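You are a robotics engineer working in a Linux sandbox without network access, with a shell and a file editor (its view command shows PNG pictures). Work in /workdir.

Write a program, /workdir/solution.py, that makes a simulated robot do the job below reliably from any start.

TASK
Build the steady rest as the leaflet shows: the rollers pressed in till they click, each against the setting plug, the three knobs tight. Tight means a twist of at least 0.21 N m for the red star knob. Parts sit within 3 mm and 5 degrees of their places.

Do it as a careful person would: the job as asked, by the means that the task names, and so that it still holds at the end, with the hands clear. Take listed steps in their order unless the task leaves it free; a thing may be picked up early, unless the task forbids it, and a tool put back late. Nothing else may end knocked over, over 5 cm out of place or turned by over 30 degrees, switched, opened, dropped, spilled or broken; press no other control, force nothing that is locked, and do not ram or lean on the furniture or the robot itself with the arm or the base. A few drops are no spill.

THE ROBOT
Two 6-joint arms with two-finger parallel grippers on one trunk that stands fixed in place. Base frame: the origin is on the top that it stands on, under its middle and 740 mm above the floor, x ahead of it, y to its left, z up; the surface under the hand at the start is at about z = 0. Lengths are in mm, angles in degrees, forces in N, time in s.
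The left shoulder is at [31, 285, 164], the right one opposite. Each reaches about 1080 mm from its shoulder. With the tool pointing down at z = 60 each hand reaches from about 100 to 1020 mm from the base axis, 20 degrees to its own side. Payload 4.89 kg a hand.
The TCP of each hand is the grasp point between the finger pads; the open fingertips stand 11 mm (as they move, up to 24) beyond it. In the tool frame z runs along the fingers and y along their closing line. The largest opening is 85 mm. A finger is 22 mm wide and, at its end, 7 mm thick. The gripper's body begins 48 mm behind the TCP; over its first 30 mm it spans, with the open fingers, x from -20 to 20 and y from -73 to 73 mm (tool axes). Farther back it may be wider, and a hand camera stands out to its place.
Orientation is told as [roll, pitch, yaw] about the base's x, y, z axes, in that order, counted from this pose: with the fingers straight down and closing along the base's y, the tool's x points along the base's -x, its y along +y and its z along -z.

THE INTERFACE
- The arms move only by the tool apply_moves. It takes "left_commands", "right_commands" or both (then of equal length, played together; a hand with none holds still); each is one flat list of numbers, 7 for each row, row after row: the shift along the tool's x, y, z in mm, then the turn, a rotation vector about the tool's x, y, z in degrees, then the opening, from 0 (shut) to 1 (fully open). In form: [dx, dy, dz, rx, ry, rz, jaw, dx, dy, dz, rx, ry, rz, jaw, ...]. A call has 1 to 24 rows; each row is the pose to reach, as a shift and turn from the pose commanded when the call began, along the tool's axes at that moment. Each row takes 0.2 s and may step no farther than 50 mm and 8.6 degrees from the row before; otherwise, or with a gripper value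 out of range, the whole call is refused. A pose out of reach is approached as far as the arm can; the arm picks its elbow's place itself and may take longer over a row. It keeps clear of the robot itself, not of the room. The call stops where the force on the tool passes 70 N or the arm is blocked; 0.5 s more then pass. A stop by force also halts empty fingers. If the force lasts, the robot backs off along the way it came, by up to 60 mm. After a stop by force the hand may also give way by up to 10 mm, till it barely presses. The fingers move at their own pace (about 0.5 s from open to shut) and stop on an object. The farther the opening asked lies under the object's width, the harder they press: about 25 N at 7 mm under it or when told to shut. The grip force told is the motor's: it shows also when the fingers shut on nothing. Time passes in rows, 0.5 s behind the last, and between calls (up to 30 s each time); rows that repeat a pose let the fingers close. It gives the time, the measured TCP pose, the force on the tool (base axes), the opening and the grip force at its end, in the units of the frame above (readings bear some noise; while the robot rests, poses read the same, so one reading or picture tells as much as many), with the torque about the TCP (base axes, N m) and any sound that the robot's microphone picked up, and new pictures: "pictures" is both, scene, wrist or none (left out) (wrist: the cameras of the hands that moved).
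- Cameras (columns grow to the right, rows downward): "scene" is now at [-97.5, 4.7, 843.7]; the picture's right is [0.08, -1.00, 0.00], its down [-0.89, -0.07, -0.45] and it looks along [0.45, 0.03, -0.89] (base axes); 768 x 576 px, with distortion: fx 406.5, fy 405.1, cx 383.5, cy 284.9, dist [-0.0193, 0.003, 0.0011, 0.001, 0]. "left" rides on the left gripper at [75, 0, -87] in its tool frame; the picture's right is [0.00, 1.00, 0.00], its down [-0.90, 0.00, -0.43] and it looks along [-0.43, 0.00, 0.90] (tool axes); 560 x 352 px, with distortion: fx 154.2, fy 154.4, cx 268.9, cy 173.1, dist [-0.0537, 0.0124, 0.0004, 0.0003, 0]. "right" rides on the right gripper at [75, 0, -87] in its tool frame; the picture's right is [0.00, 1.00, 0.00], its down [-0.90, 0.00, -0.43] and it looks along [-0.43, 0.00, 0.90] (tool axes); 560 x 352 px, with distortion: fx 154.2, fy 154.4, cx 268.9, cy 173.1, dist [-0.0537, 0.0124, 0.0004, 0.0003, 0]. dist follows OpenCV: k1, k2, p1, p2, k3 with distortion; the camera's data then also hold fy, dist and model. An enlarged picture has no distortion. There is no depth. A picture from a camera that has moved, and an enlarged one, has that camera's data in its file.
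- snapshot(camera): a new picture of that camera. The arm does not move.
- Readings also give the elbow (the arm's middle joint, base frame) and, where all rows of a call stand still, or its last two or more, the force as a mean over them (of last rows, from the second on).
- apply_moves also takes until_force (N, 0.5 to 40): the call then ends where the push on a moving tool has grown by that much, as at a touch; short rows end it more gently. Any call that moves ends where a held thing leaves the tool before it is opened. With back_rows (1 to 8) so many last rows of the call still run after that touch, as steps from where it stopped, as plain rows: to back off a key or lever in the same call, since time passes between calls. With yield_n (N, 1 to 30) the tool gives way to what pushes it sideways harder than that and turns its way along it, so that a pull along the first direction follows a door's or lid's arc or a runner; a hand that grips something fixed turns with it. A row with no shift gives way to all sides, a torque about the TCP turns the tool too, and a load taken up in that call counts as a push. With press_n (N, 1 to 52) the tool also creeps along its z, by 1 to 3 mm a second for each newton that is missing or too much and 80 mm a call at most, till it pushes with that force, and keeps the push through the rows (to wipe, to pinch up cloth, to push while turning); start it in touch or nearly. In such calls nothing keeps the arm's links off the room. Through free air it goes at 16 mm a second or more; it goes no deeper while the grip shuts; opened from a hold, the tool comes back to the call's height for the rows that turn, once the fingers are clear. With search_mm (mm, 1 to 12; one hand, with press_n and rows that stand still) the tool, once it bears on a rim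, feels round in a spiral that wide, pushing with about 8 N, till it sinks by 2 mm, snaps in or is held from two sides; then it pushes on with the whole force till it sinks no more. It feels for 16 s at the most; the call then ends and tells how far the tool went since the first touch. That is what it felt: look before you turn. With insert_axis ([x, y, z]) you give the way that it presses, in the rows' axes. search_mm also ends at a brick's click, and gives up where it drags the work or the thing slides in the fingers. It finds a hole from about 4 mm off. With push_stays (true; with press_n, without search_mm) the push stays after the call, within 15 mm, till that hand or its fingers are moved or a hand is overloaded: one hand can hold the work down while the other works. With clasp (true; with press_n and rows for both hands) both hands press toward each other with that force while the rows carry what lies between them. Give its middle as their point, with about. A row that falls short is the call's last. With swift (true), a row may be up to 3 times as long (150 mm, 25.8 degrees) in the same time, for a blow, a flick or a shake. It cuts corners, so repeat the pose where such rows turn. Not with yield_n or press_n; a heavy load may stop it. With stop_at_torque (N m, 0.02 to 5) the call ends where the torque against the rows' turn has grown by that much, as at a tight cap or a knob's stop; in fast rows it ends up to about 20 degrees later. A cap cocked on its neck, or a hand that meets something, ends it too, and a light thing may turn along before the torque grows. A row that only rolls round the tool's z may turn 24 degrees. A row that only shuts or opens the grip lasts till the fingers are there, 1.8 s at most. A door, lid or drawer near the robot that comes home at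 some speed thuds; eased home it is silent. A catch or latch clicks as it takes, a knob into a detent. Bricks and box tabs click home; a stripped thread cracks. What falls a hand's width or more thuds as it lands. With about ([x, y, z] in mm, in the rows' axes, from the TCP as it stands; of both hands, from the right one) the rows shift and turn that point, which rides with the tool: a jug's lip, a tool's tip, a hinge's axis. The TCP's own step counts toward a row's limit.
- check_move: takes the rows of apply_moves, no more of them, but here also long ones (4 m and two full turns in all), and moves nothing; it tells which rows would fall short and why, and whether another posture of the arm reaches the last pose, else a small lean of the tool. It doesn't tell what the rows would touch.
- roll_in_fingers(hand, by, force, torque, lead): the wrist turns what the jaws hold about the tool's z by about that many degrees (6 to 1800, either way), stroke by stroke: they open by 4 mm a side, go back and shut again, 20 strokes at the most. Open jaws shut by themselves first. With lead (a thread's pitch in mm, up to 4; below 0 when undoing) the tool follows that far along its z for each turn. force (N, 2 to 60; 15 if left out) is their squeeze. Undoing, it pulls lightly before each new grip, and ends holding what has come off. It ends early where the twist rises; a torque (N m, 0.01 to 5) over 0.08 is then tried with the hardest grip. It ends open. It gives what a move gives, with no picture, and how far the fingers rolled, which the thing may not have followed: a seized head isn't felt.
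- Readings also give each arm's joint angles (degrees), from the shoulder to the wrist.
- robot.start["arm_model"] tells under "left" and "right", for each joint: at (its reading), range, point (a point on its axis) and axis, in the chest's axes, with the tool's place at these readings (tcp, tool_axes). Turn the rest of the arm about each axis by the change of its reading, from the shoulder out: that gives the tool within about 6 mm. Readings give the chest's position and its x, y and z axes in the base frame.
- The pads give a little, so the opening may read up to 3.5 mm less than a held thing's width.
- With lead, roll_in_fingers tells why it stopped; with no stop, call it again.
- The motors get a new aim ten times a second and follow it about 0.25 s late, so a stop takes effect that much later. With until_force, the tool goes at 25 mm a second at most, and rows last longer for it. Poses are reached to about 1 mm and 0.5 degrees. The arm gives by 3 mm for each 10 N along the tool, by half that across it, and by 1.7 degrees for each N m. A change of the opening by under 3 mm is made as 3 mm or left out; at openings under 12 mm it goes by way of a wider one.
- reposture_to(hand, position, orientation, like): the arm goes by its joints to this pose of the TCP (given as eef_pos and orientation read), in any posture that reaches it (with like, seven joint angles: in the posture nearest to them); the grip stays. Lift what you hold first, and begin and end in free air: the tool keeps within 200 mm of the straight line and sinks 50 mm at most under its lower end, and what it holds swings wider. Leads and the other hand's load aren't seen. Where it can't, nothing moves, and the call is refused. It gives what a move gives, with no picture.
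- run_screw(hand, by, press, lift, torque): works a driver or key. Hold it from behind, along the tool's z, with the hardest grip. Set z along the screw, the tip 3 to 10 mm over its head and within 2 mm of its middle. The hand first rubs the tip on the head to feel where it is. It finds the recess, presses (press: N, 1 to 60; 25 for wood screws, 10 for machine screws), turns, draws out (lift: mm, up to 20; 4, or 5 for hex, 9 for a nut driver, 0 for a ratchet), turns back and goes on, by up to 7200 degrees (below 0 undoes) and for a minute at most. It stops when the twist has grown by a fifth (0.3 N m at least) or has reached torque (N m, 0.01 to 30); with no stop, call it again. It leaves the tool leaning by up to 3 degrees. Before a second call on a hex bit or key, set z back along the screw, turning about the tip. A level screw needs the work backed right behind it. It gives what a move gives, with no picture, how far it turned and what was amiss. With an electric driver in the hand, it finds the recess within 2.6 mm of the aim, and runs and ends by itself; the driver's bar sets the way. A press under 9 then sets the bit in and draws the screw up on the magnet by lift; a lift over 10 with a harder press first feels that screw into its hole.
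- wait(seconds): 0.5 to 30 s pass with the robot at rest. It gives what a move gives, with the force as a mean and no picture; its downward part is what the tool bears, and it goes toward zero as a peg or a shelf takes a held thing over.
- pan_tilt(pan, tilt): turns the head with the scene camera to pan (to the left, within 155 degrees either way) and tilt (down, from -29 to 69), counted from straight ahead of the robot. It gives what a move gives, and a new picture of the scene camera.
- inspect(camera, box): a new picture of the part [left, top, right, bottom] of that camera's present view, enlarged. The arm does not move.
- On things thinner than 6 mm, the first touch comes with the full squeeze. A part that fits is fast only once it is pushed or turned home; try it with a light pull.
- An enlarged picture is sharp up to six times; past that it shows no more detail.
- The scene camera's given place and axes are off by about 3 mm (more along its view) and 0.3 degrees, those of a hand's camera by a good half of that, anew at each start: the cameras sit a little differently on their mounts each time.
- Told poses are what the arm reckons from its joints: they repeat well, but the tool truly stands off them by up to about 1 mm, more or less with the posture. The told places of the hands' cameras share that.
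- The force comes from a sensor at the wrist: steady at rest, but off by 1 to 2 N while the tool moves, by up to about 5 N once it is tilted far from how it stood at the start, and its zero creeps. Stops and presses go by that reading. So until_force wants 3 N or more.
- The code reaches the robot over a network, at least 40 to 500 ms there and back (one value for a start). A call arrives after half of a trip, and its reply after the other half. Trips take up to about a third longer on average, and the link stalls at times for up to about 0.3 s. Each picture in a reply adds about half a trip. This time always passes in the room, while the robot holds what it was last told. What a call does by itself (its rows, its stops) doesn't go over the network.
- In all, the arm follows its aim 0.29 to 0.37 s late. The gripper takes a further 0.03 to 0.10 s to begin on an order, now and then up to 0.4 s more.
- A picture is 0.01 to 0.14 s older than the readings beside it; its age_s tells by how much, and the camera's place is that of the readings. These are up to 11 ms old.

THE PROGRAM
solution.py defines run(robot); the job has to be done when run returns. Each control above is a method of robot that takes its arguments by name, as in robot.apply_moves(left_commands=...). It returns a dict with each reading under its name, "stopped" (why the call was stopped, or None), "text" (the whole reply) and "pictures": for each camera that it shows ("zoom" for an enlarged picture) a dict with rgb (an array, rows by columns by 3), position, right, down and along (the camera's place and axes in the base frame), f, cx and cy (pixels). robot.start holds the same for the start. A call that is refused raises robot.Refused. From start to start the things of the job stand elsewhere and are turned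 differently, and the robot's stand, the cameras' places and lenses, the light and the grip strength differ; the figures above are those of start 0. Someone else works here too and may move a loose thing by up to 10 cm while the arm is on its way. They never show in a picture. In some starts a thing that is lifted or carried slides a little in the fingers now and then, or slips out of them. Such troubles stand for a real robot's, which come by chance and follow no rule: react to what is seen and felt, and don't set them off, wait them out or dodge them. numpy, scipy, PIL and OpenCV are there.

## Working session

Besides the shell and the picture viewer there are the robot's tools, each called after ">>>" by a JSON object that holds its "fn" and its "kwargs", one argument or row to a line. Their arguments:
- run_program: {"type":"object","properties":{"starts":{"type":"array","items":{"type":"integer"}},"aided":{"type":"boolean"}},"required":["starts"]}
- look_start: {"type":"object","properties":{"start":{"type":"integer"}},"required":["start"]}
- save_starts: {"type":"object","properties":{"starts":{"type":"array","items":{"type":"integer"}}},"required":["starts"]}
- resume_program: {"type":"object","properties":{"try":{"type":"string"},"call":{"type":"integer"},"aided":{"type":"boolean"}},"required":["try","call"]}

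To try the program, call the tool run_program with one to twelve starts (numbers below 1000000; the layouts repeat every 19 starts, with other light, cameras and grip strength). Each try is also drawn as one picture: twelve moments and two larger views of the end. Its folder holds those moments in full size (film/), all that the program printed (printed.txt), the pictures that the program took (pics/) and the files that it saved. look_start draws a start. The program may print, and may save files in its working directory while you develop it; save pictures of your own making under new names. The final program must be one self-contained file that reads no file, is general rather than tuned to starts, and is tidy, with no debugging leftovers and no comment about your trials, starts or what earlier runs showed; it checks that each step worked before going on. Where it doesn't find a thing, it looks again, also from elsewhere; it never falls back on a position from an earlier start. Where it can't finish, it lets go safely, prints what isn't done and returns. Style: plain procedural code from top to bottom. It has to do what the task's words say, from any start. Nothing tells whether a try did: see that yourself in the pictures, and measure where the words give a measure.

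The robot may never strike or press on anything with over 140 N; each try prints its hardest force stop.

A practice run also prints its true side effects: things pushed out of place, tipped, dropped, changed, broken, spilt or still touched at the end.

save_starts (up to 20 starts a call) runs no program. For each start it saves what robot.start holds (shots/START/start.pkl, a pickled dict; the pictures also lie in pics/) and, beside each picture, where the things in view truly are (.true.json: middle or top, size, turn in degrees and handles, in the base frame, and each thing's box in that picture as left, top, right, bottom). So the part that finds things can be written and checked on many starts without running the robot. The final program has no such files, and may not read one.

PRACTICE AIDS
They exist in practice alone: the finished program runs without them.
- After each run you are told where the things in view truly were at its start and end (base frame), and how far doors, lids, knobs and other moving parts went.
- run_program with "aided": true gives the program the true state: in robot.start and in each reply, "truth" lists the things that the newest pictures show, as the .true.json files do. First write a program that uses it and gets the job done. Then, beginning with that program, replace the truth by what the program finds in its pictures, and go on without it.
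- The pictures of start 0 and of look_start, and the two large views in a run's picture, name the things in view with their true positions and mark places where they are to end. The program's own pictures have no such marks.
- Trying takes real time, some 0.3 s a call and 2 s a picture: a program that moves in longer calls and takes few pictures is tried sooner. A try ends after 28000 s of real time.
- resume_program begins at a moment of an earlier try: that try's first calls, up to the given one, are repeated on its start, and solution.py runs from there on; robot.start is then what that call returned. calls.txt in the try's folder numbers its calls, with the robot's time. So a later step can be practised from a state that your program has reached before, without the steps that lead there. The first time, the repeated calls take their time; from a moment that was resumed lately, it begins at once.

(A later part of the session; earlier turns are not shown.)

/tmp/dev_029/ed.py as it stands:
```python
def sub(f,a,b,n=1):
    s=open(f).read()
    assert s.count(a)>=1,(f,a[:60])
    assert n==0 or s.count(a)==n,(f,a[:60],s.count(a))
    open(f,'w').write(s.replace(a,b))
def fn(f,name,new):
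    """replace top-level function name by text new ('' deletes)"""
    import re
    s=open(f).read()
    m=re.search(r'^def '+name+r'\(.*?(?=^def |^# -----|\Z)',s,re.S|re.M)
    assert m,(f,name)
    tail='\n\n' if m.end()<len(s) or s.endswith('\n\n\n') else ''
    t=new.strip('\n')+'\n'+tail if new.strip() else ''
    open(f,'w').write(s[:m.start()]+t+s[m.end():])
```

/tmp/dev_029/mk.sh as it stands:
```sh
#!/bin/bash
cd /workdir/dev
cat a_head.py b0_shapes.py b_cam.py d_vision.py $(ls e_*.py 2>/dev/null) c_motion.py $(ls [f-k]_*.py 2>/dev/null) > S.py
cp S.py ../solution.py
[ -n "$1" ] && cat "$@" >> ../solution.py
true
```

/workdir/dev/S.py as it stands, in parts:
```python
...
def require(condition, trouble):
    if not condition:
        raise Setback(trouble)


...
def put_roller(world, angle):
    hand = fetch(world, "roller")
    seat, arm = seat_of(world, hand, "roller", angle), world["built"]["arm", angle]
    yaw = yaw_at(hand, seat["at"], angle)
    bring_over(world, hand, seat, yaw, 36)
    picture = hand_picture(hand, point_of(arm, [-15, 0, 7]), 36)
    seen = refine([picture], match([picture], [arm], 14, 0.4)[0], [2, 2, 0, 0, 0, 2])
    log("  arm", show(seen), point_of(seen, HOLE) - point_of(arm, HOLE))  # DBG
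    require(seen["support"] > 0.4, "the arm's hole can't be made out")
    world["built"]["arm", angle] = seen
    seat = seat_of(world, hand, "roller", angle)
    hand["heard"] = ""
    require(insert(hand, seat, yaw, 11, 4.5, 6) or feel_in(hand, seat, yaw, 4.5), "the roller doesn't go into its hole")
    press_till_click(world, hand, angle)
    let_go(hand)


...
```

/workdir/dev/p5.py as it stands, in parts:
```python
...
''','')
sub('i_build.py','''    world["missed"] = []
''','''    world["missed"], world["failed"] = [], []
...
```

```bash
cd /workdir && grep -E "  arm arm|insert roller|feel|SETBACK|press|seat|STEP set_roller" runs/016_start7/log.txt | awk '$1>600 && $1<1400' | cut -c1-200; echo; grep -H -B4 "doesn't go into its hole" runs/*/log.txt | cut -c1-220
```

```text
618 SETBACK dropped
634 STEP set_roller 60
661   seat roller[289.1, 74.5, 47.0]y60.2t0.0s0.33u0.22 [13.91, -7.74, 0.0] | dz -0.27 tilt 1.49 u 0.2
776   arm arm[292.3, 97.2, 39.0]y59.7t0.0s0.26u0.42 [-1.23, 0.05, 0.0]
783   insert roller [0.2, 0.06, 28.9] [-0.1, -0.04, 28.6] [-0.6, -0.5, 1.4]
790   feel [1.5, -1.44, 19.8] [-0.3, 0.2, 0.7]
790 SETBACK the roller doesn't go into its hole
815 STEP set_roller 60
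843   seat roller[286.7, 76.6, 47.0]y59.7t0.0s0.27u0.20 [15.16, -5.61, 0.0] | dz 0.95 tilt 0.85 u 0.22
958   arm arm[294.2, 99.4, 39.0]y60.9t0.0s0.29u0.45 [2.58, 1.84, 0.0]
966   insert roller [0.11, -0.48, 27.2] [0.11, -0.68, 20.3] [-0.8, -0.2, 1.6]
977   feel [-0.89, 0.82, 7.4] [-0.3, -0.1, 0.6]
977 SETBACK the roller doesn't go into its hole
1003 STEP set_roller 60
1031   seat roller[276.0, 69.7, 47.0]y60.9t0.0s0.26u0.19 [0.94, 1.45, 0.0] | dz -0.47 tilt 0.64 u 0.2
1147   arm arm[294.1, 100.1, 39.0]y59.9t0.0s0.39u0.49 [-0.6, 0.97, 0.0]
1156   insert roller [-0.35, -0.14, 12.9] [0.25, -0.24, 7.5] [-1.0, 0.0, 2.2]
1165   feel [1.45, -0.34, 6.1] [-1.0, -0.1, 0.9]
1165 SETBACK the roller doesn't go into its hole
1190 STEP set_roller 60
1217   seat roller[276.0, 68.5, 47.0]y59.9t0.0s0.29u0.18 [-0.6, -0.16, 0.0] | dz -1.03 tilt 0.56 u 0.21
1323   arm arm[294.9, 100.7, 39.0]y60.9t0.0s0.42u0.52 [1.3, 0.29, 0.0]
1331   insert roller [0.77, 0.08, 13.5] [-0.03, 0.18, 8.9] [-1.2, -0.1, 1.6]
1338   feel [-1.03, -0.22, 1.1] [-0.4, -0.2, 1.0]
1340   press 3.0 [0.0, 0.1, -0.3] [-1.5, -1.0, 5.6] 
1341   press 4.5 [0.1, 0.2, -0.4] [-2.0, -2.6, 10.9] 
1342   press 6.0 [0.1, 0.2, -0.4] [-2.4, -3.2, 13.6] 
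1344   press 7.5 [0.2, 0.3, -0.6] [-3.3, -4.1, 17.9] 
1345   press 9.0 [0.3, 0.4, -1.6] [-3.8, -4.9, 19.3] snap
1354   seat roller[277.0, 69.2, 47.0]y60.9t0.0s0.69u0.66 [-0.41, 0.38, 0.0] | dz 0.44 tilt 0.62 u 0.65
1354 STEP set_roller 180
1378 SETBACK dropped
1392 STEP set_roller 180

runs/016_start10/log.txt-603   held roller [-0.37, 0.27, 0.0] 0.0 0.84 | [-0.03, 0.27, -0.63] -0.17 0.87
runs/016_start10/log.txt-603   arm arm[194.2, 90.2, 39.0]y179.3t0.0s0.36u0.46 [0.06, -0.93, 0.0]
runs/016_start10/log.txt-611   insert roller [-0.66, -0.27, 30.5] [-0.56, -0.47, 25.5] [0.0, -0.2, 0.6]
runs/016_start10/log.txt-631   feel [1.94, -0.87, 25.0] [0.2, 0.0, 0.6]
runs/016_start10/log.txt:631 SETBACK the roller doesn't go into its hole
--
runs/016_start7/log.txt-776   arm arm[292.3, 97.2, 39.0]y59.7t0.0s0.26u0.42 [-1.23, 0.05, 0.0]
runs/016_start7/log.txt-783   insert roller [0.2, 0.06, 28.9] [-0.1, -0.04, 28.6] [-0.6, -0.5, 1.4]
runs/016_start7/log.txt-783   ! None stopped in row 3 (right hand): it sank and bears again, or is held from two sides; the commanded pose is now the measured one [276.5, 66.1, 94.7]
runs/016_start7/log.txt-790   feel [1.5, -1.44, 19.8] [-0.3, 0.2, 0.7]
runs/016_start7/log.txt:790 SETBACK the roller doesn't go into its hole
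--
runs/016_start7/log.txt-958   arm arm[294.2, 99.4, 39.0]y60.9t0.0s0.29u0.45 [2.58, 1.84, 0.0]
runs/016_start7/log.txt-966   insert roller [0.11, -0.48, 27.2] [0.11, -0.68, 20.3] [-0.8, -0.2, 1.6]
runs/016_start7/log.txt-966   ! None stopped in row 3 (right hand): it sank and bears again, or is held from two sides; the commanded pose is now the measured one [275.9, 69.3, 82.1]
runs/016_start7/log.txt-977   feel [-0.89, 0.82, 7.4] [-0.3, -0.1, 0.6]
runs/016_start7/log.txt:977 SETBACK the roller doesn't go into its hole
--
runs/016_start7/log.txt-1147   arm arm[294.1, 100.1, 39.0]y59.9t0.0s0.39u0.49 [-0.6, 0.97, 0.0]
runs/016_start7/log.txt-1156   insert roller [-0.35, -0.14, 12.9] [0.25, -0.24, 7.5] [-1.0, 0.0, 2.2]
runs/016_start7/log.txt-1156   ! None stopped in row 3 (right hand): it sank and bears again, or is held from two sides; the commanded pose is now the measured one [277.5, 69.0, 81.1]
runs/016_start7/log.txt-1165   feel [1.45, -0.34, 6.1] [-1.0, -0.1, 0.9]
runs/016_start7/log.txt:1165 SETBACK the roller doesn't go into its hole
```

```bash
cd /workdir/dev && python - <<'EOF'
from ed import sub
sub('i_build.py','''require(seen["support"] > 0.4, "the arm's hole''','''require(seen["support"] > 0.3, "the arm's hole''')
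EOF
./mk.sh; python lint.py S.py
```

```text
unused top: []
long: []
```

>>> {"fn": "run_program", "kwargs": {
  "starts": [19,20,21,22,23,24,25,26,27,28,29,30]
}}

```text
start 19: the program ran to its end; ended at 1004 s after 408 calls; force stops 0; side effects: none; picture: runs/029_start19/film.png
truly, at the start (base frame, mm): setting plug middle [169.0, -140.0, 26.0], turned -123.0 degrees; slotted arm middle [155.0, -50.0, 7.0], turned -14.0 degrees; slotted arm middle [367.0, 312.0, 7.0], turned 82.0 degrees; slotted arm middle [336.0, 226.0, 7.0], turned -169.0 degrees; bronze roller middle [399.0, -158.0, 12.0], turned -180.0 degrees; red star knob middle [281.0, -125.0, 12.0], turned -56.0 degrees; bronze roller middle [608.0, -177.0, 12.0], turned 46.0 degrees; red star knob middle [324.0, -205.0, 12.0], turned 5.0 degrees; bronze roller middle [417.0, -247.0, 12.0], turned 69.0 degrees; red star knob middle [312.0, -258.0, 12.0], turned -140.0 degrees; leaflet middle [649.0, 111.0, 133.0], turned -87.0 degrees
truly, at the end (base frame, mm): setting plug middle [360.0, 40.0, 44.0], turned -125.0 degrees; slotted arm middle [298.0, 40.0, 39.0], turned 180.0 degrees; slotted arm middle [391.0, -14.0, 39.0], turned -60.0 degrees; slotted arm middle [391.0, 94.0, 39.0], turned 60.0 degrees; bronze roller middle [372.0, 63.0, 47.0], turned 135.0 degrees; red star knob middle [400.0, 109.0, 58.0], turned -57.0 degrees; bronze roller middle [373.0, 17.0, 47.0], turned 135.0 degrees; red star knob middle [280.0, 40.0, 58.0], turned 15.0 degrees; bronze roller middle [334.0, 40.0, 47.0], turned 69.0 degrees; red star knob middle [400.0, -29.0, 58.0], turned -120.0 degrees
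The steady rest is built.

start 20: the program ran to its end; ended at 1037 s after 407 calls; force stops 0; side effects: none; picture: runs/029_start20/film.png
truly, at the start (base frame, mm): setting plug middle [272.0, -138.0, 26.0], turned -23.0 degrees; slotted arm middle [175.0, 145.0, 7.0], turned -70.0 degrees; slotted arm middle [363.0, 352.0, 7.0], turned -128.0 degrees; slotted arm middle [362.0, 199.0, 7.0], turned -4.0 degrees; bronze roller middle [498.0, -124.0, 12.0], turned 27.0 degrees; red star knob middle [215.0, -57.0, 12.0], turned -95.0 degrees; bronze roller middle [603.0, -256.0, 12.0], turned 119.0 degrees; red star knob middle [373.0, -189.0, 12.0], turned -91.0 degrees; bronze roller middle [492.0, -391.0, 12.0], turned -162.0 degrees; red star knob middle [248.0, -238.0, 12.0], turned 7.0 degrees; leaflet middle [652.0, 30.0, 133.0], turned -92.0 degrees; brass clamp collar middle [380.0, -660.0, 7.0], turned -90.0 degrees
truly, at the end (base frame, mm): setting plug middle [360.0, 40.0, 44.0], turned -25.0 degrees; slotted arm middle [298.0, 40.0, 39.0], turned -180.0 degrees; slotted arm middle [391.0, -13.0, 39.0], turned -60.0 degrees; slotted arm middle [391.0, 94.0, 39.0], turned 60.0 degrees; bronze roller middle [373.0, 63.0, 47.0], turned -19.0 degrees; red star knob middle [400.0, 109.0, 58.0], turned -80.0 degrees; bronze roller middle [334.0, 40.0, 47.0], turned 89.0 degrees; red star knob middle [280.0, 40.0, 58.0], turned -81.0 degrees; bronze roller middle [372.0, 18.0, 47.0], turned -43.0 degrees; red star knob middle [400.0, -29.0, 58.0], turned 9.0 degrees
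The steady rest is built.

start 21: the program ran to its end; ended at 1300 s after 486 calls; force stops 0; side effects: none; picture: runs/029_start21/film.png
truly, at the start (base frame, mm): setting plug middle [75.0, -184.0, 26.0], turned -114.0 degrees; slotted arm middle [392.0, 195.0, 7.0], turned -100.0 degrees; slotted arm middle [229.0, -242.0, 7.0], turned -178.0 degrees; slotted arm middle [209.0, 302.0, 7.0], turned -154.0 degrees; bronze roller middle [292.0, -177.0, 12.0], turned 41.0 degrees; red star knob middle [166.0, -190.0, 12.0], turned -32.0 degrees; bronze roller middle [350.0, -275.0, 16.0], turned -90.0 degrees; red star knob middle [123.0, -271.0, 12.0], turned -86.0 degrees; bronze roller middle [311.0, -324.0, 11.0], turned -88.0 degrees; red star knob middle [259.0, -370.0, 12.0], turned 64.0 degrees; leaflet middle [536.0, -116.0, 133.0], turned -88.0 degrees; brass clamp collar middle [280.0, -710.0, 7.0], turned -90.0 degrees; centre cone middle [180.0, -710.0, 20.0], turned -90.0 degrees; leaflet middle [549.0, -950.0, 133.0], turned -90.0 degrees
truly, at the end (base frame, mm): setting plug middle [260.0, -10.0, 44.0], turned -162.0 degrees; slotted arm middle [198.0, -10.0, 39.0], turned 179.0 degrees; slotted arm middle [291.0, 43.0, 39.0], turned 61.0 degrees; slotted arm middle [291.0, -63.0, 39.0], turned -61.0 degrees; bronze roller middle [273.0, 12.0, 47.0], turned 177.0 degrees; red star knob middle [300.0, 59.0, 58.0], turned -43.0 degrees; bronze roller middle [234.0, -11.0, 47.0], turned -89.0 degrees; red star knob middle [180.0, -10.0, 58.0], turned -69.0 degrees; bronze roller middle [273.0, -32.0, 47.0], turned 153.0 degrees; red star knob middle [300.0, -79.0, 58.0], turned 134.0 degrees
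The steady rest is built.

start 22: the program ran to its end; ended at 1243 s after 585 calls; force stops 0; side effects: none; picture: runs/029_start22/film.png
truly, at the start (base frame, mm): setting plug middle [175.0, -278.0, 26.0], turned -91.0 degrees; slotted arm middle [229.0, 121.0, 7.0], turned -119.0 degrees; slotted arm middle [348.0, 158.0, 7.0], turned -38.0 degrees; slotted arm middle [123.0, 107.0, 7.0], turned -4.0 degrees; bronze roller middle [438.0, -232.0, 11.0], turned 131.0 degrees; red star knob middle [328.0, -228.0, 12.0], turned -48.0 degrees; bronze roller middle [508.0, -354.0, 12.0], turned -131.0 degrees; red star knob middle [234.0, -292.0, 12.0], turned 163.0 degrees; bronze roller middle [369.0, -398.0, 12.0], turned 143.0 degrees; red star knob middle [275.0, -448.0, 12.0], turned -73.0 degrees; brass clamp collar middle [330.0, -760.0, 7.0], turned -90.0 degrees; centre cone middle [230.0, -760.0, 20.0], turned -90.0 degrees; leaflet middle [598.0, -16.0, 133.0], turned -95.0 degrees; leaflet middle [599.0, -1000.0, 133.0], turned -90.0 degrees
truly, at the end (base frame, mm): setting plug middle [310.0, -60.0, 44.0], turned -139.0 degrees; slotted arm middle [341.0, -6.0, 39.0], turned 60.0 degrees; slotted arm middle [248.0, -60.0, 39.0], turned 179.0 degrees; slotted arm middle [341.0, -113.0, 39.0], turned -61.0 degrees; bronze roller middle [323.0, -38.0, 47.0], turned -19.0 degrees; red star knob middle [350.0, 9.0, 58.0], turned -49.0 degrees; bronze roller middle [323.0, -82.0, 47.0], turned -11.0 degrees; red star knob middle [230.0, -60.0, 58.0], turned 158.0 degrees; bronze roller middle [284.0, -61.0, 47.0], turned 113.0 degrees; red star knob middle [350.0, -129.0, 58.0], turned -140.0 degrees
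Setback: the fingers missed the knob.
The steady rest is built.

start 23: the program ran to its end; ended at 1087 s after 414 calls; force stops 0; side effects: none; picture: runs/029_start23/film.png
truly, at the start (base frame, mm): setting plug middle [197.0, 23.0, 26.0], turned -4.0 degrees; slotted arm middle [148.0, 256.0, 7.0], turned -98.0 degrees; slotted arm middle [406.0, 391.0, 7.0], turned 18.0 degrees; slotted arm middle [370.0, 307.0, 7.0], turned -172.0 degrees; bronze roller middle [390.0, -51.0, 12.0], turned 179.0 degrees; red star knob middle [202.0, -51.0, 12.0], turned -138.0 degrees; bronze roller middle [357.0, -134.0, 12.0], turned -165.0 degrees; red star knob middle [292.0, -123.0, 12.0], turned -160.0 degrees; bronze roller middle [543.0, -128.0, 12.0], turned 98.0 degrees; red star knob middle [251.0, -197.0, 12.0], turned -28.0 degrees; leaflet middle [632.0, 124.0, 133.0], turned -87.0 degrees
truly, at the end (base frame, mm): setting plug middle [360.0, 140.0, 44.0], turned -14.0 degrees; slotted arm middle [298.0, 140.0, 39.0], turned 179.0 degrees; slotted arm middle [391.0, 86.0, 39.0], turned -59.0 degrees; slotted arm middle [391.0, 193.0, 39.0], turned 61.0 degrees; bronze roller middle [373.0, 162.0, 47.0], turned 44.0 degrees; red star knob middle [400.0, 209.0, 58.0], turned -166.0 degrees; bronze roller middle [334.0, 139.0, 47.0], turned -167.0 degrees; red star knob middle [280.0, 140.0, 58.0], turned 153.0 degrees; bronze roller middle [373.0, 117.0, 47.0], turned -157.0 degrees; red star knob middle [400.0, 71.0, 58.0], turned -65.0 degrees
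The steady rest is built.

start 24: the program ran to its end; ended at 1449 s after 564 calls; force stops 0; side effects: none; picture: runs/029_start24/film.png
truly, at the start (base frame, mm): setting plug middle [135.0, -131.0, 26.0], turned 31.0 degrees; slotted arm middle [85.0, 52.0, 7.0], turned -111.0 degrees; slotted arm middle [252.0, 219.0, 7.0], turned -166.0 degrees; slotted arm middle [373.0, 292.0, 7.0], turned -35.0 degrees; bronze roller middle [413.0, -142.0, 12.0], turned -71.0 degrees; red star knob middle [266.0, -147.0, 12.0], turned 8.0 degrees; bronze roller middle [535.0, -162.0, 12.0], turned 90.0 degrees; red star knob middle [126.0, -227.0, 12.0], turned -177.0 degrees; bronze roller middle [497.0, -292.0, 12.0], turned 111.0 degrees; leaflet middle [552.0, 107.0, 133.0], turned -93.0 degrees
truly, at the end (base frame, mm): setting plug middle [260.0, 40.0, 44.0], turned -8.0 degrees; slotted arm middle [291.0, 94.0, 39.0], turned 59.0 degrees; slotted arm middle [198.0, 40.0, 39.0], turned -180.0 degrees; slotted arm middle [291.0, -13.0, 39.0], turned -60.0 degrees; bronze roller middle [272.0, 63.0, 47.0], turned 9.0 degrees; red star knob middle [300.0, 109.0, 58.0], turned -3.0 degrees; bronze roller middle [234.0, 40.0, 47.0], turned 45.0 degrees; red star knob middle [180.0, 40.0, 58.0], turned 128.0 degrees; bronze roller middle [273.0, 18.0, 47.0], turned -128.0 degrees; red star knob middle [300.0, -29.0, 58.0], turned -89.0 degrees
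Setback: the arm doesn't go over its stud.
Setback: the fingers missed the roller.
The steady rest is built.

start 25: the program ran to its end; ended at 1149 s after 472 calls; force stops 0; side effects: none; picture: runs/029_start25/film.png
truly, at the start (base frame, mm): setting plug middle [263.0, 4.0, 26.0], turned 62.0 degrees; slotted arm middle [163.0, 222.0, 7.0], turned -133.0 degrees; bronze roller middle [432.0, 66.0, 12.0], turned 41.0 degrees; red star knob middle [326.0, -14.0, 12.0], turned -104.0 degrees; bronze roller middle [359.0, 38.0, 12.0], turned 166.0 degrees; red star knob middle [388.0, -36.0, 12.0], turned 44.0 degrees; bronze roller middle [577.0, -129.0, 12.0], turned 153.0 degrees; red star knob middle [315.0, -155.0, 12.0], turned -64.0 degrees; leaflet middle [636.0, 177.0, 133.0], turned -95.0 degrees
truly, at the end (base frame, mm): setting plug middle [360.0, 190.0, 44.0], turned 39.0 degrees; slotted arm middle [298.0, 190.0, 39.0], turned -179.0 degrees; slotted arm middle [391.0, 244.0, 39.0], turned 60.0 degrees; slotted arm middle [391.0, 137.0, 39.0], turned -60.0 degrees; bronze roller middle [373.0, 213.0, 47.0], turned -174.0 degrees; red star knob middle [400.0, 259.0, 58.0], turned -160.0 degrees; bronze roller middle [334.0, 191.0, 47.0], turned 166.0 degrees; red star knob middle [280.0, 190.0, 58.0], turned 49.0 degrees; bronze roller middle [373.0, 168.0, 47.0], turned -88.0 degrees; red star knob middle [400.0, 121.0, 58.0], turned -67.0 degrees
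Setback: the arm slipped out of the fingers.
The steady rest is built.

start 26: the program ran to its end; ended at 1074 s after 449 calls; force stops 0; side effects: none; picture: runs/029_start26/film.png
truly, at the start (base frame, mm): setting plug middle [248.0, -152.0, 26.0], turned 60.0 degrees; slotted arm middle [376.0, 248.0, 7.0], turned 127.0 degrees; slotted arm middle [64.0, 91.0, 7.0], turned -94.0 degrees; slotted arm middle [272.0, 339.0, 7.0], turned -68.0 degrees; bronze roller middle [296.0, -193.0, 12.0], turned 98.0 degrees; red star knob middle [305.0, -122.0, 12.0], turned 82.0 degrees; bronze roller middle [350.0, -225.0, 16.0], turned -90.0 degrees; red star knob middle [188.0, -255.0, 12.0], turned 10.0 degrees; bronze roller middle [319.0, -283.0, 12.0], turned -170.0 degrees; red star knob middle [352.0, -371.0, 12.0], turned -137.0 degrees; leaflet middle [559.0, 40.0, 133.0], turned -90.0 degrees
truly, at the end (base frame, mm): setting plug middle [260.0, 40.0, 44.0], turned 65.0 degrees; slotted arm middle [198.0, 40.0, 39.0], turned -180.0 degrees; slotted arm middle [291.0, 93.0, 39.0], turned 60.0 degrees; slotted arm middle [291.0, -13.0, 39.0], turned -60.0 degrees; bronze roller middle [273.0, 62.0, 47.0], turned 127.0 degrees; red star knob middle [300.0, 109.0, 58.0], turned 87.0 degrees; bronze roller middle [234.0, 41.0, 47.0], turned -104.0 degrees; red star knob middle [180.0, 40.0, 58.0], turned -82.0 degrees; bronze roller middle [273.0, 18.0, 47.0], turned -50.0 degrees; red star knob middle [300.0, -29.0, 58.0], turned -108.0 degrees
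Setback: the fingers missed the arm.
The steady rest is built.

start 27: the program ran to its end; ended at 1303 s after 528 calls; force stops 0; side effects: none; picture: runs/029_start27/film.png
truly, at the start (base frame, mm): setting plug middle [325.0, -215.0, 26.0], turned 68.0 degrees; slotted arm middle [233.0, 280.0, 7.0], turned 125.0 degrees; slotted arm middle [398.0, 253.0, 7.0], turned -94.0 degrees; slotted arm middle [186.0, 98.0, 7.0], turned -52.0 degrees; bronze roller middle [519.0, -175.0, 12.0], turned -86.0 degrees; red star knob middle [284.0, -114.0, 12.0], turned 73.0 degrees; bronze roller middle [450.0, -225.0, 16.0], turned -90.0 degrees; red star knob middle [382.0, -164.0, 12.0], turned 177.0 degrees; bronze roller middle [539.0, -241.0, 12.0], turned 147.0 degrees; red star knob middle [364.0, -320.0, 12.0], turned 89.0 degrees; leaflet middle [648.0, 64.0, 133.0], turned -95.0 degrees; brass clamp collar middle [380.0, -660.0, 7.0], turned -90.0 degrees; centre cone middle [280.0, -660.0, 20.0], turned -90.0 degrees
truly, at the end (base frame, mm): setting plug middle [360.0, 40.0, 44.0], turned 85.0 degrees; slotted arm middle [391.0, -13.0, 39.0], turned -59.0 degrees; slotted arm middle [298.0, 40.0, 39.0], turned 180.0 degrees; slotted arm middle [391.0, 94.0, 39.0], turned 60.0 degrees; bronze roller middle [373.0, 63.0, 47.0], turned 10.0 degrees; red star knob middle [400.0, 109.0, 58.0], turned 10.0 degrees; bronze roller middle [334.0, 40.0, 47.0], turned -106.0 degrees; red star knob middle [280.0, 40.0, 58.0], turned 173.0 degrees; bronze roller middle [372.0, 18.0, 47.0], turned -92.0 degrees; red star knob middle [400.0, -29.0, 58.0], turned 87.0 degrees
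Setback: the fingers missed the plug.
Setback: the knob slipped out of the fingers.
The steady rest is built.

start 28: the program ran to its end; ended at 1090 s after 458 calls; force stops 0; side effects: none; picture: runs/029_start28/film.png
truly, at the start (base frame, mm): setting plug middle [162.0, -99.0, 26.0], turned 40.0 degrees; slotted arm middle [198.0, 52.0, 7.0], turned -97.0 degrees; slotted arm middle [187.0, 320.0, 7.0], turned 73.0 degrees; slotted arm middle [398.0, 313.0, 7.0], turned 56.0 degrees; bronze roller middle [541.0, -270.0, 12.0], turned 142.0 degrees; red star knob middle [297.0, -218.0, 12.0], turned -83.0 degrees; bronze roller middle [490.0, -267.0, 12.0], turned -153.0 degrees; red star knob middle [357.0, -189.0, 12.0], turned 164.0 degrees; bronze roller middle [561.0, -372.0, 12.0], turned 152.0 degrees; red star knob middle [232.0, -307.0, 12.0], turned 173.0 degrees; leaflet middle [650.0, 17.0, 133.0], turned -91.0 degrees; brass clamp collar middle [380.0, -710.0, 7.0], turned -90.0 degrees
truly, at the end (base frame, mm): setting plug middle [360.0, -10.0, 44.0], turned 19.0 degrees; slotted arm middle [391.0, 43.0, 39.0], turned 61.0 degrees; slotted arm middle [391.0, -63.0, 39.0], turned -61.0 degrees; slotted arm middle [298.0, -10.0, 39.0], turned 180.0 degrees; bronze roller middle [334.0, -10.0, 47.0], turned 128.0 degrees; red star knob middle [280.0, -10.0, 58.0], turned 101.0 degrees; bronze roller middle [373.0, 12.0, 47.0], turned 87.0 degrees; red star knob middle [400.0, 59.0, 58.0], turned -168.0 degrees; bronze roller middle [374.0, -32.0, 47.0], turned -103.0 degrees; red star knob middle [400.0, -79.0, 58.0], turned 112.0 degrees
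Setback: the knob slipped out of the fingers.
The steady rest is built.

start 29: the program ran to its end; ended at 1073 s after 403 calls; force stops 0; side effects: none; picture: runs/029_start29/film.png
truly, at the start (base frame, mm): setting plug middle [160.0, -94.0, 26.0], turned -140.0 degrees; slotted arm middle [53.0, 157.0, 7.0], turned 102.0 degrees; slotted arm middle [168.0, 290.0, 7.0], turned -160.0 degrees; slotted arm middle [322.0, 312.0, 7.0], turned -91.0 degrees; bronze roller middle [422.0, -74.0, 12.0], turned -93.0 degrees; red star knob middle [229.0, -62.0, 12.0], turned -43.0 degrees; bronze roller middle [419.0, -170.0, 12.0], turned -168.0 degrees; red star knob middle [205.0, -207.0, 12.0], turned 160.0 degrees; bronze roller middle [550.0, -217.0, 12.0], turned -156.0 degrees; red star knob middle [277.0, -296.0, 12.0], turned 80.0 degrees; leaflet middle [517.0, 174.0, 133.0], turned -93.0 degrees
truly, at the end (base frame, mm): setting plug middle [260.0, 90.0, 44.0], turned -145.0 degrees; slotted arm middle [291.0, 144.0, 39.0], turned 59.0 degrees; slotted arm middle [198.0, 90.0, 39.0], turned -179.0 degrees; slotted arm middle [291.0, 36.0, 39.0], turned -60.0 degrees; bronze roller middle [272.0, 113.0, 47.0], turned -79.0 degrees; red star knob middle [300.0, 159.0, 58.0], turned -62.0 degrees; bronze roller middle [234.0, 91.0, 47.0], turned 162.0 degrees; red star knob middle [180.0, 90.0, 58.0], turned 178.0 degrees; bronze roller middle [273.0, 68.0, 47.0], turned -36.0 degrees; red star knob middle [300.0, 21.0, 58.0], turned 22.0 degrees
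The steady rest is built.

start 30: the program crashed; ended at 228 s after 116 calls; force stops 0; side effects: none; picture: runs/029_start30/film.png
truly, at the start (base frame, mm): setting plug middle [211.0, -139.0, 26.0], turned -29.0 degrees; slotted arm middle [115.0, 10.0, 7.0], turned -79.0 degrees; slotted arm middle [212.0, 325.0, 7.0], turned -4.0 degrees; slotted arm middle [145.0, 216.0, 7.0], turned -53.0 degrees; bronze roller middle [294.0, -147.0, 12.0], turned 4.0 degrees; red star knob middle [113.0, -102.0, 12.0], turned 84.0 degrees; bronze roller middle [400.0, -225.0, 16.0], turned -90.0 degrees; red star knob middle [208.0, -208.0, 12.0], turned -131.0 degrees; bronze roller middle [331.0, -371.0, 12.0], turned 3.0 degrees; red star knob middle [139.0, -256.0, 12.0], turned -88.0 degrees; leaflet middle [553.0, 176.0, 133.0], turned -85.0 degrees; brass clamp collar middle [330.0, -660.0, 7.0], turned -90.0 degrees
truly, at the end (base frame, mm): setting plug middle [310.0, 40.0, 44.0], turned -28.0 degrees; slotted arm middle [90.0, 1.0, 7.0], turned -89.0 degrees; slotted arm middle [212.0, 325.0, 7.0], turned -4.0 degrees; slotted arm middle [145.0, 216.0, 7.0], turned -53.0 degrees; bronze roller middle [294.0, -147.0, 12.0], turned 4.0 degrees; red star knob middle [113.0, -102.0, 12.0], turned 84.0 degrees; bronze roller middle [400.0, -225.0, 16.0], turned -90.0 degrees; red star knob middle [208.0, -208.0, 12.0], turned -131.0 degrees; red star knob middle [139.0, -256.0, 12.0], turned -88.0 degrees; leaflet middle [553.0, 176.0, 133.0], turned -85.0 degrees
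Setback: the arm slipped out of the fingers.
solution.py:544: RuntimeWarning: invalid value encountered in divide
  at = random.choice(at, 6 * total, p=filled / filled.sum())
Traceback (most recent call last):
  File "solution.py", line 1644, in run
    while steps and do_step(world, *steps[0][1:]):
                    ~~~~~~~^^^^^^^^^^^^^^^^^^^^^^
  File "solution.py", line 1617, in do_step
    step(world, angle, attempt > 0)
    ~~~~^^^^^^^^^^^^^^^^^^^^^^^^^^^
  File "solution.py", line 1421, in set_arm
    put_arm(world, angle)
    ~~~~~~~^^^^^^^^^^^^^^
  File "solution.py", line 1411, in put_arm
    hand = fetch(world, "arm", suits=suits)
  File "solution.py", line 1268, in fetch
    hand, part, grasp = prepare(world, kind, **options)
                        ~~~~~~~^^^^^^^^^^^^^^^^^^^^^^^^
  File "solution.py", line 1247, in prepare
    part = find_part(world, kind)
  File "solution.py", line 1026, in find_part
    part = likely_part(world, kind)
  File "solution.py", line 1013, in likely_part
    part = stray_part(world, kind, *world["hints"].pop(0))
  File "solution.py", line 993, in stray_part
    part = locate(pictures, kind, part["at"], reach, world["fixed"], known)
  File "solution.py", line 544, in locate
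    at = random.choice(at, 6 * total, p=filled / filled.sum())
  File "numpy/random/_generator.pyx", line 890, in numpy.random._generator.Generator.choice
ValueError: Probabilities contain NaN
```

```bash
cd /workdir; cut -c1-420 runs/029_start30/log.txt | tail -32
```

```text
19 survey ['frame[308.2, 33.7, 32.0]y-0.1t0.0s0.56u0.69', 'leaflet[458.2, 165.4, 0.0]y5.0t0.0s0.71u0.00', 'rack[397.1, -229.8, 7.5]y0.1t0.0s0.70u0.42', 'plug[208.4, -144.0, 26.0]y0.0t0.0s0.73u0.00', 'arm[114.8, 4.8, 7.0]y-80.0t0.0s0.79u0.00', 'arm[210.8, 315.6, 7.0]y-4.0t0.0s0.74u0.00', 'arm[144.8, 208.8, 7.0]y-52.0t0.0s0.68u0.00', 'roller[292.8, -152.3, 12.0]y0.0t0.0s0.00u0.00', 'roller[329.1, -373.9, 12.0]y0.0t0.0s
19 changes []
19 STEP set_plug 0
52 calib right 0.78 [-1.21, 0.3] [-0.72, 0.66, -2.77, 0.09, -0.02, -0.0] [-0.01, -0.11, 0.15, 0.04, -0.13, 0.07]
59   ident plug[211.0, -139.7, 26.0]y-0.1t0.0s0.75u0.58 
59   grasp right [211.05, -139.66, 53.0, 45.0, 0.0]
66   take plug [211.05, -139.66, 53.0, 45.0, 0.0] [0.25, -0.34, 0.3] 29.7 [-0.3, -0.1, 0.6]
71   held plug [-0.27, -0.21, 0.0] -0.0 0.81 | [0.47, -0.19, -0.72] 0.45 0.8
78   insert plug [0.1, 0.06, 17.1] [0.2, 0.16, 0.1] [0.7, 0.1, -2.5]
87   seat plug[310.1, 39.7, 44.0]y-0.1t0.0s0.76u0.65 [-0.44, -0.11, 0.0] | dz 0.14 tilt 0.19 u 0.65
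87 STEP set_arm 60
94   ident arm[115.5, 10.3, 7.0]y-79.5t0.0s0.86u0.89 0.3499999940395355
94   grasp right [112.21, 28.02, 25.0, 100.48, 0.0]
101   take arm [112.21, 28.02, 25.0, 100.48, 0.0] [-0.01, -0.12, 0.3] 21.9 [0.6, -0.7, 0.2]
102   ! None stopped in row 5 (right hand): the held thing left the tool; the commanded pose is now the measured one [119.7, 31.6, 119.8]
104 SETBACK the arm slipped out of the fingers
119 survey ['frame[308.2, 33.7, 32.0]y-0.1t0.0s0.54u0.68', 'leaflet[456.2, 167.3, 0.0]y5.0t0.0s0.71u0.00', 'rack[397.1, -230.0, 7.5]y0.0t0.0s0.71u0.43', 'arm[210.8, 315.6, 7.0]y-4.0t0.0s0.74u0.00', 'arm[144.8, 208.8, 7.0]y-52.0t0.0s0.68u0.00', 'roller[292.7, -152.3, 12.0]y0.0t0.0s0.00u0.00', 'roller[328.9, -374.0, 12.0]y0.0t0.0s0.00u0.00', 'roller[397.9, -230.0, 12.0]y0.0t0.0s0.00u0.00', 'knob[112.1, -106.8, 12.0]y0.
119 changes [[256.0, 53.0], [603.0, 187.0], [528.0, 200.0], [520.0, 42.0], [362.0, -15.0], [679.0, 395.0], [65.0, -7.0], [499.0, 327.0], [442.0, 166.0], [667.0, 130.0], [36.0, -532.0], [398.0, 35.0], [376.0, -214.0], [689.0, 157.0], [414.0, 98.0], [321.0, 17.0], [247.0, 79.0], [581.0, -47.0], [35.0, -417.0], [182.0, 576.0], [82.0, 439.0], [687.0, 0.0], [639.0, 258.0], [183.0, -581.0], [110.0, -381.0], [239.0, 34.0], 
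119 STEP set_arm 60
144   seat arm[337.4, 89.5, 39.0]y59.9t0.0s0.17u0.19 [-9.56, 1.71, 0.0] | dz 0.41 tilt 0.23 u 0.17
153   stray 40 arm[222.7, 51.1, 74.7]y-130.9t104.5s0.26u0.00
193 calib left 0.82 [1.53, 1.36] [1.42, 1.33, 0.78, 0.02, 0.06, 0.0] [-0.04, 0.04, -0.02, -0.02, 0.05, -0.03]
```

View /workdir/runs/029_start30/film.png

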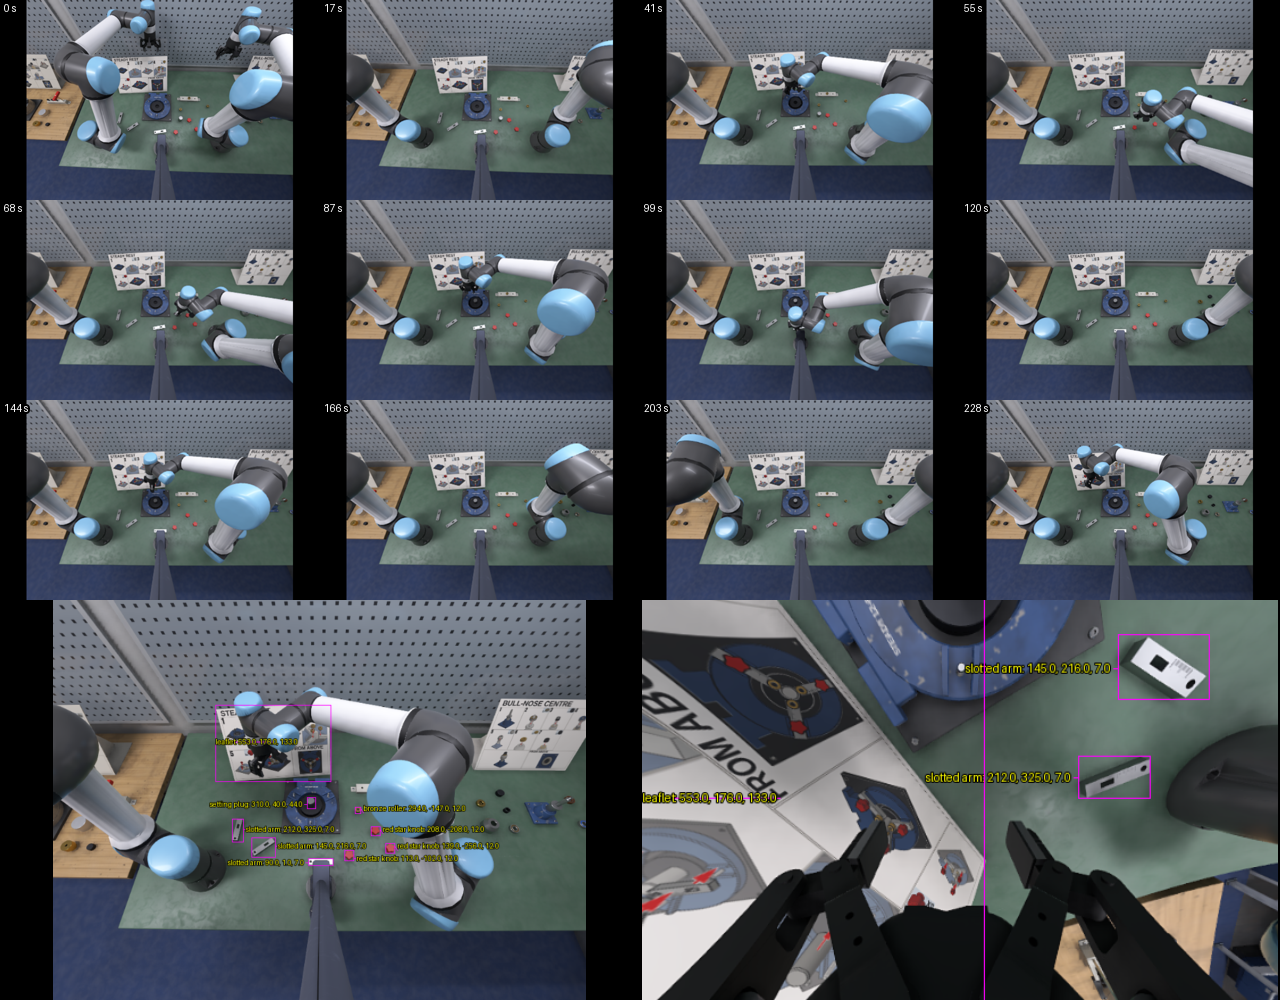

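```bash
cd /workdir && ls runs/029_start30/pics | head -40; grep -n pan_tilt runs/029_start30/calls.txt; grep -h "changes" runs/029_start*/log.txt | cut -c1-260
```

```text
000_left.json
000_left.png
000_right.json
000_right.png
000_scene.json
000_scene.png
007_scene.json
007_scene.png
008_zoom.json
008_zoom.png
009_zoom.json
009_zoom.png
016_zoom.json
016_zoom.png
019_zoom.json
019_zoom.png
024_zoom.json
024_zoom.png
027_zoom.json
027_zoom.png
031_zoom.json
031_zoom.png
042_zoom.json
042_zoom.png
051_zoom.json
051_zoom.png
055_zoom.json
055_zoom.png
058_zoom.json
058_zoom.png
062_zoom.json
062_zoom.png
080_scene.json
080_scene.png
081_zoom.json
081_zoom.png
082_zoom.json
082_zoom.png
088_zoom.json
088_zoom.png
5:5 20.1 s pan_tilt
65:65 120.5 s pan_tilt
19 changes []
17 changes []
19 changes []
18 changes []
793 changes [[286.0, -22.0], [363.0, -58.0], [315.0, -91.0], [373.0, -382.0]]
19 changes []
18 changes []
305 changes [[264.0, 78.0], [303.0, 146.0]]
461 changes [[227.0, 67.0], [267.0, 1.0], [303.0, 146.0]]
18 changes []
132 changes [[374.0, 172.0]]
17 changes []
156 changes [[264.0, 63.0]]
19 changes []
87 changes []
670 changes [[353.0, 78.0], [442.0, -221.0], [362.0, 6.0], [413.0, 39.0], [243.0, 49.0], [271.0, -73.0]]
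17 changes []
659 changes [[360.0, 24.0], [355.0, -38.0], [417.0, -10.0], [248.0, -3.0], [290.0, 7.0]]
19 changes []
19 changes []
119 changes [[256.0, 53.0], [603.0, 187.0], [528.0, 200.0], [520.0, 42.0], [362.0, -15.0], [679.0, 395.0], [65.0, -7.0], [499.0, 327.0], [442.0, 166.0], [667.0, 130.0], [36.0, -532.0], [398.0, 35.0], [376.0, -214.0], [689.0, 157.0], [414.0, 98.0], [321.0, 17.0
```

```bash
cd /workdir/runs/029_start30/pics && for f in 008 081 009 082; do cat ${f}_zoom.json | tr -d ' \n' | cut -c1-400; echo; done; python - <<'EOF'
import cv2,numpy as np
a=cv2.imread('008_zoom.png');b=cv2.imread('081_zoom.png')
print(a.shape,a.mean((0,1)),b.mean((0,1)))
ga,gb=[cv2.cvtColor(x,cv2.COLOR_BGR2GRAY).astype(np.float32) for x in (a,b)]
print(cv2.phaseCorrelate(ga,gb))
d=np.clip(128+2*(b.astype(int)-a),0,255).astype(np.uint8)
cv2.imwrite('/workdir/view/diff30.png',np.vstack([np.hstack([a,b]),np.hstack([d,d*0])]))
EOF
```

```text
{"position":[-95.6,0.1,845.4],"right":[0.0016,-1.0,0.0],"down":[-0.8819,-0.0014,-0.4713],"along":[0.4713,0.0007,-0.882],"f":854.7,"cx":632.8,"cy":239.7,"age_s":0.034}

{"position":[-95.6,0.1,845.4],"right":[0.0016,-1.0,0.0],"down":[-0.882,-0.0014,-0.4713],"along":[0.4713,0.0007,-0.882],"f":850.9,"cx":631.7,"cy":241.2,"age_s":0.026}

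{"position":[-95.6,0.1,845.4],"right":[0.0016,-1.0,0.0],"down":[-0.882,-0.0014,-0.4713],"along":[0.4713,0.0007,-0.882],"f":852.8,"cx":92.8,"cy":241.3,"age_s":0.027}

{"position":[-95.6,0.1,845.4],"right":[0.0016,-1.0,0.0],"down":[-0.882,-0.0014,-0.4713],"along":[0.4713,0.0007,-0.882],"f":856.7,"cx":91.4,"cy":242.4,"age_s":0.04}

(576, 768, 3) [104.43216281 108.42636674  95.6014133 ] [104.51837384 108.61484782  95.79970296]
((-0.4806694311353681, 1.7637758948025066), 0.7079555223937388)
```

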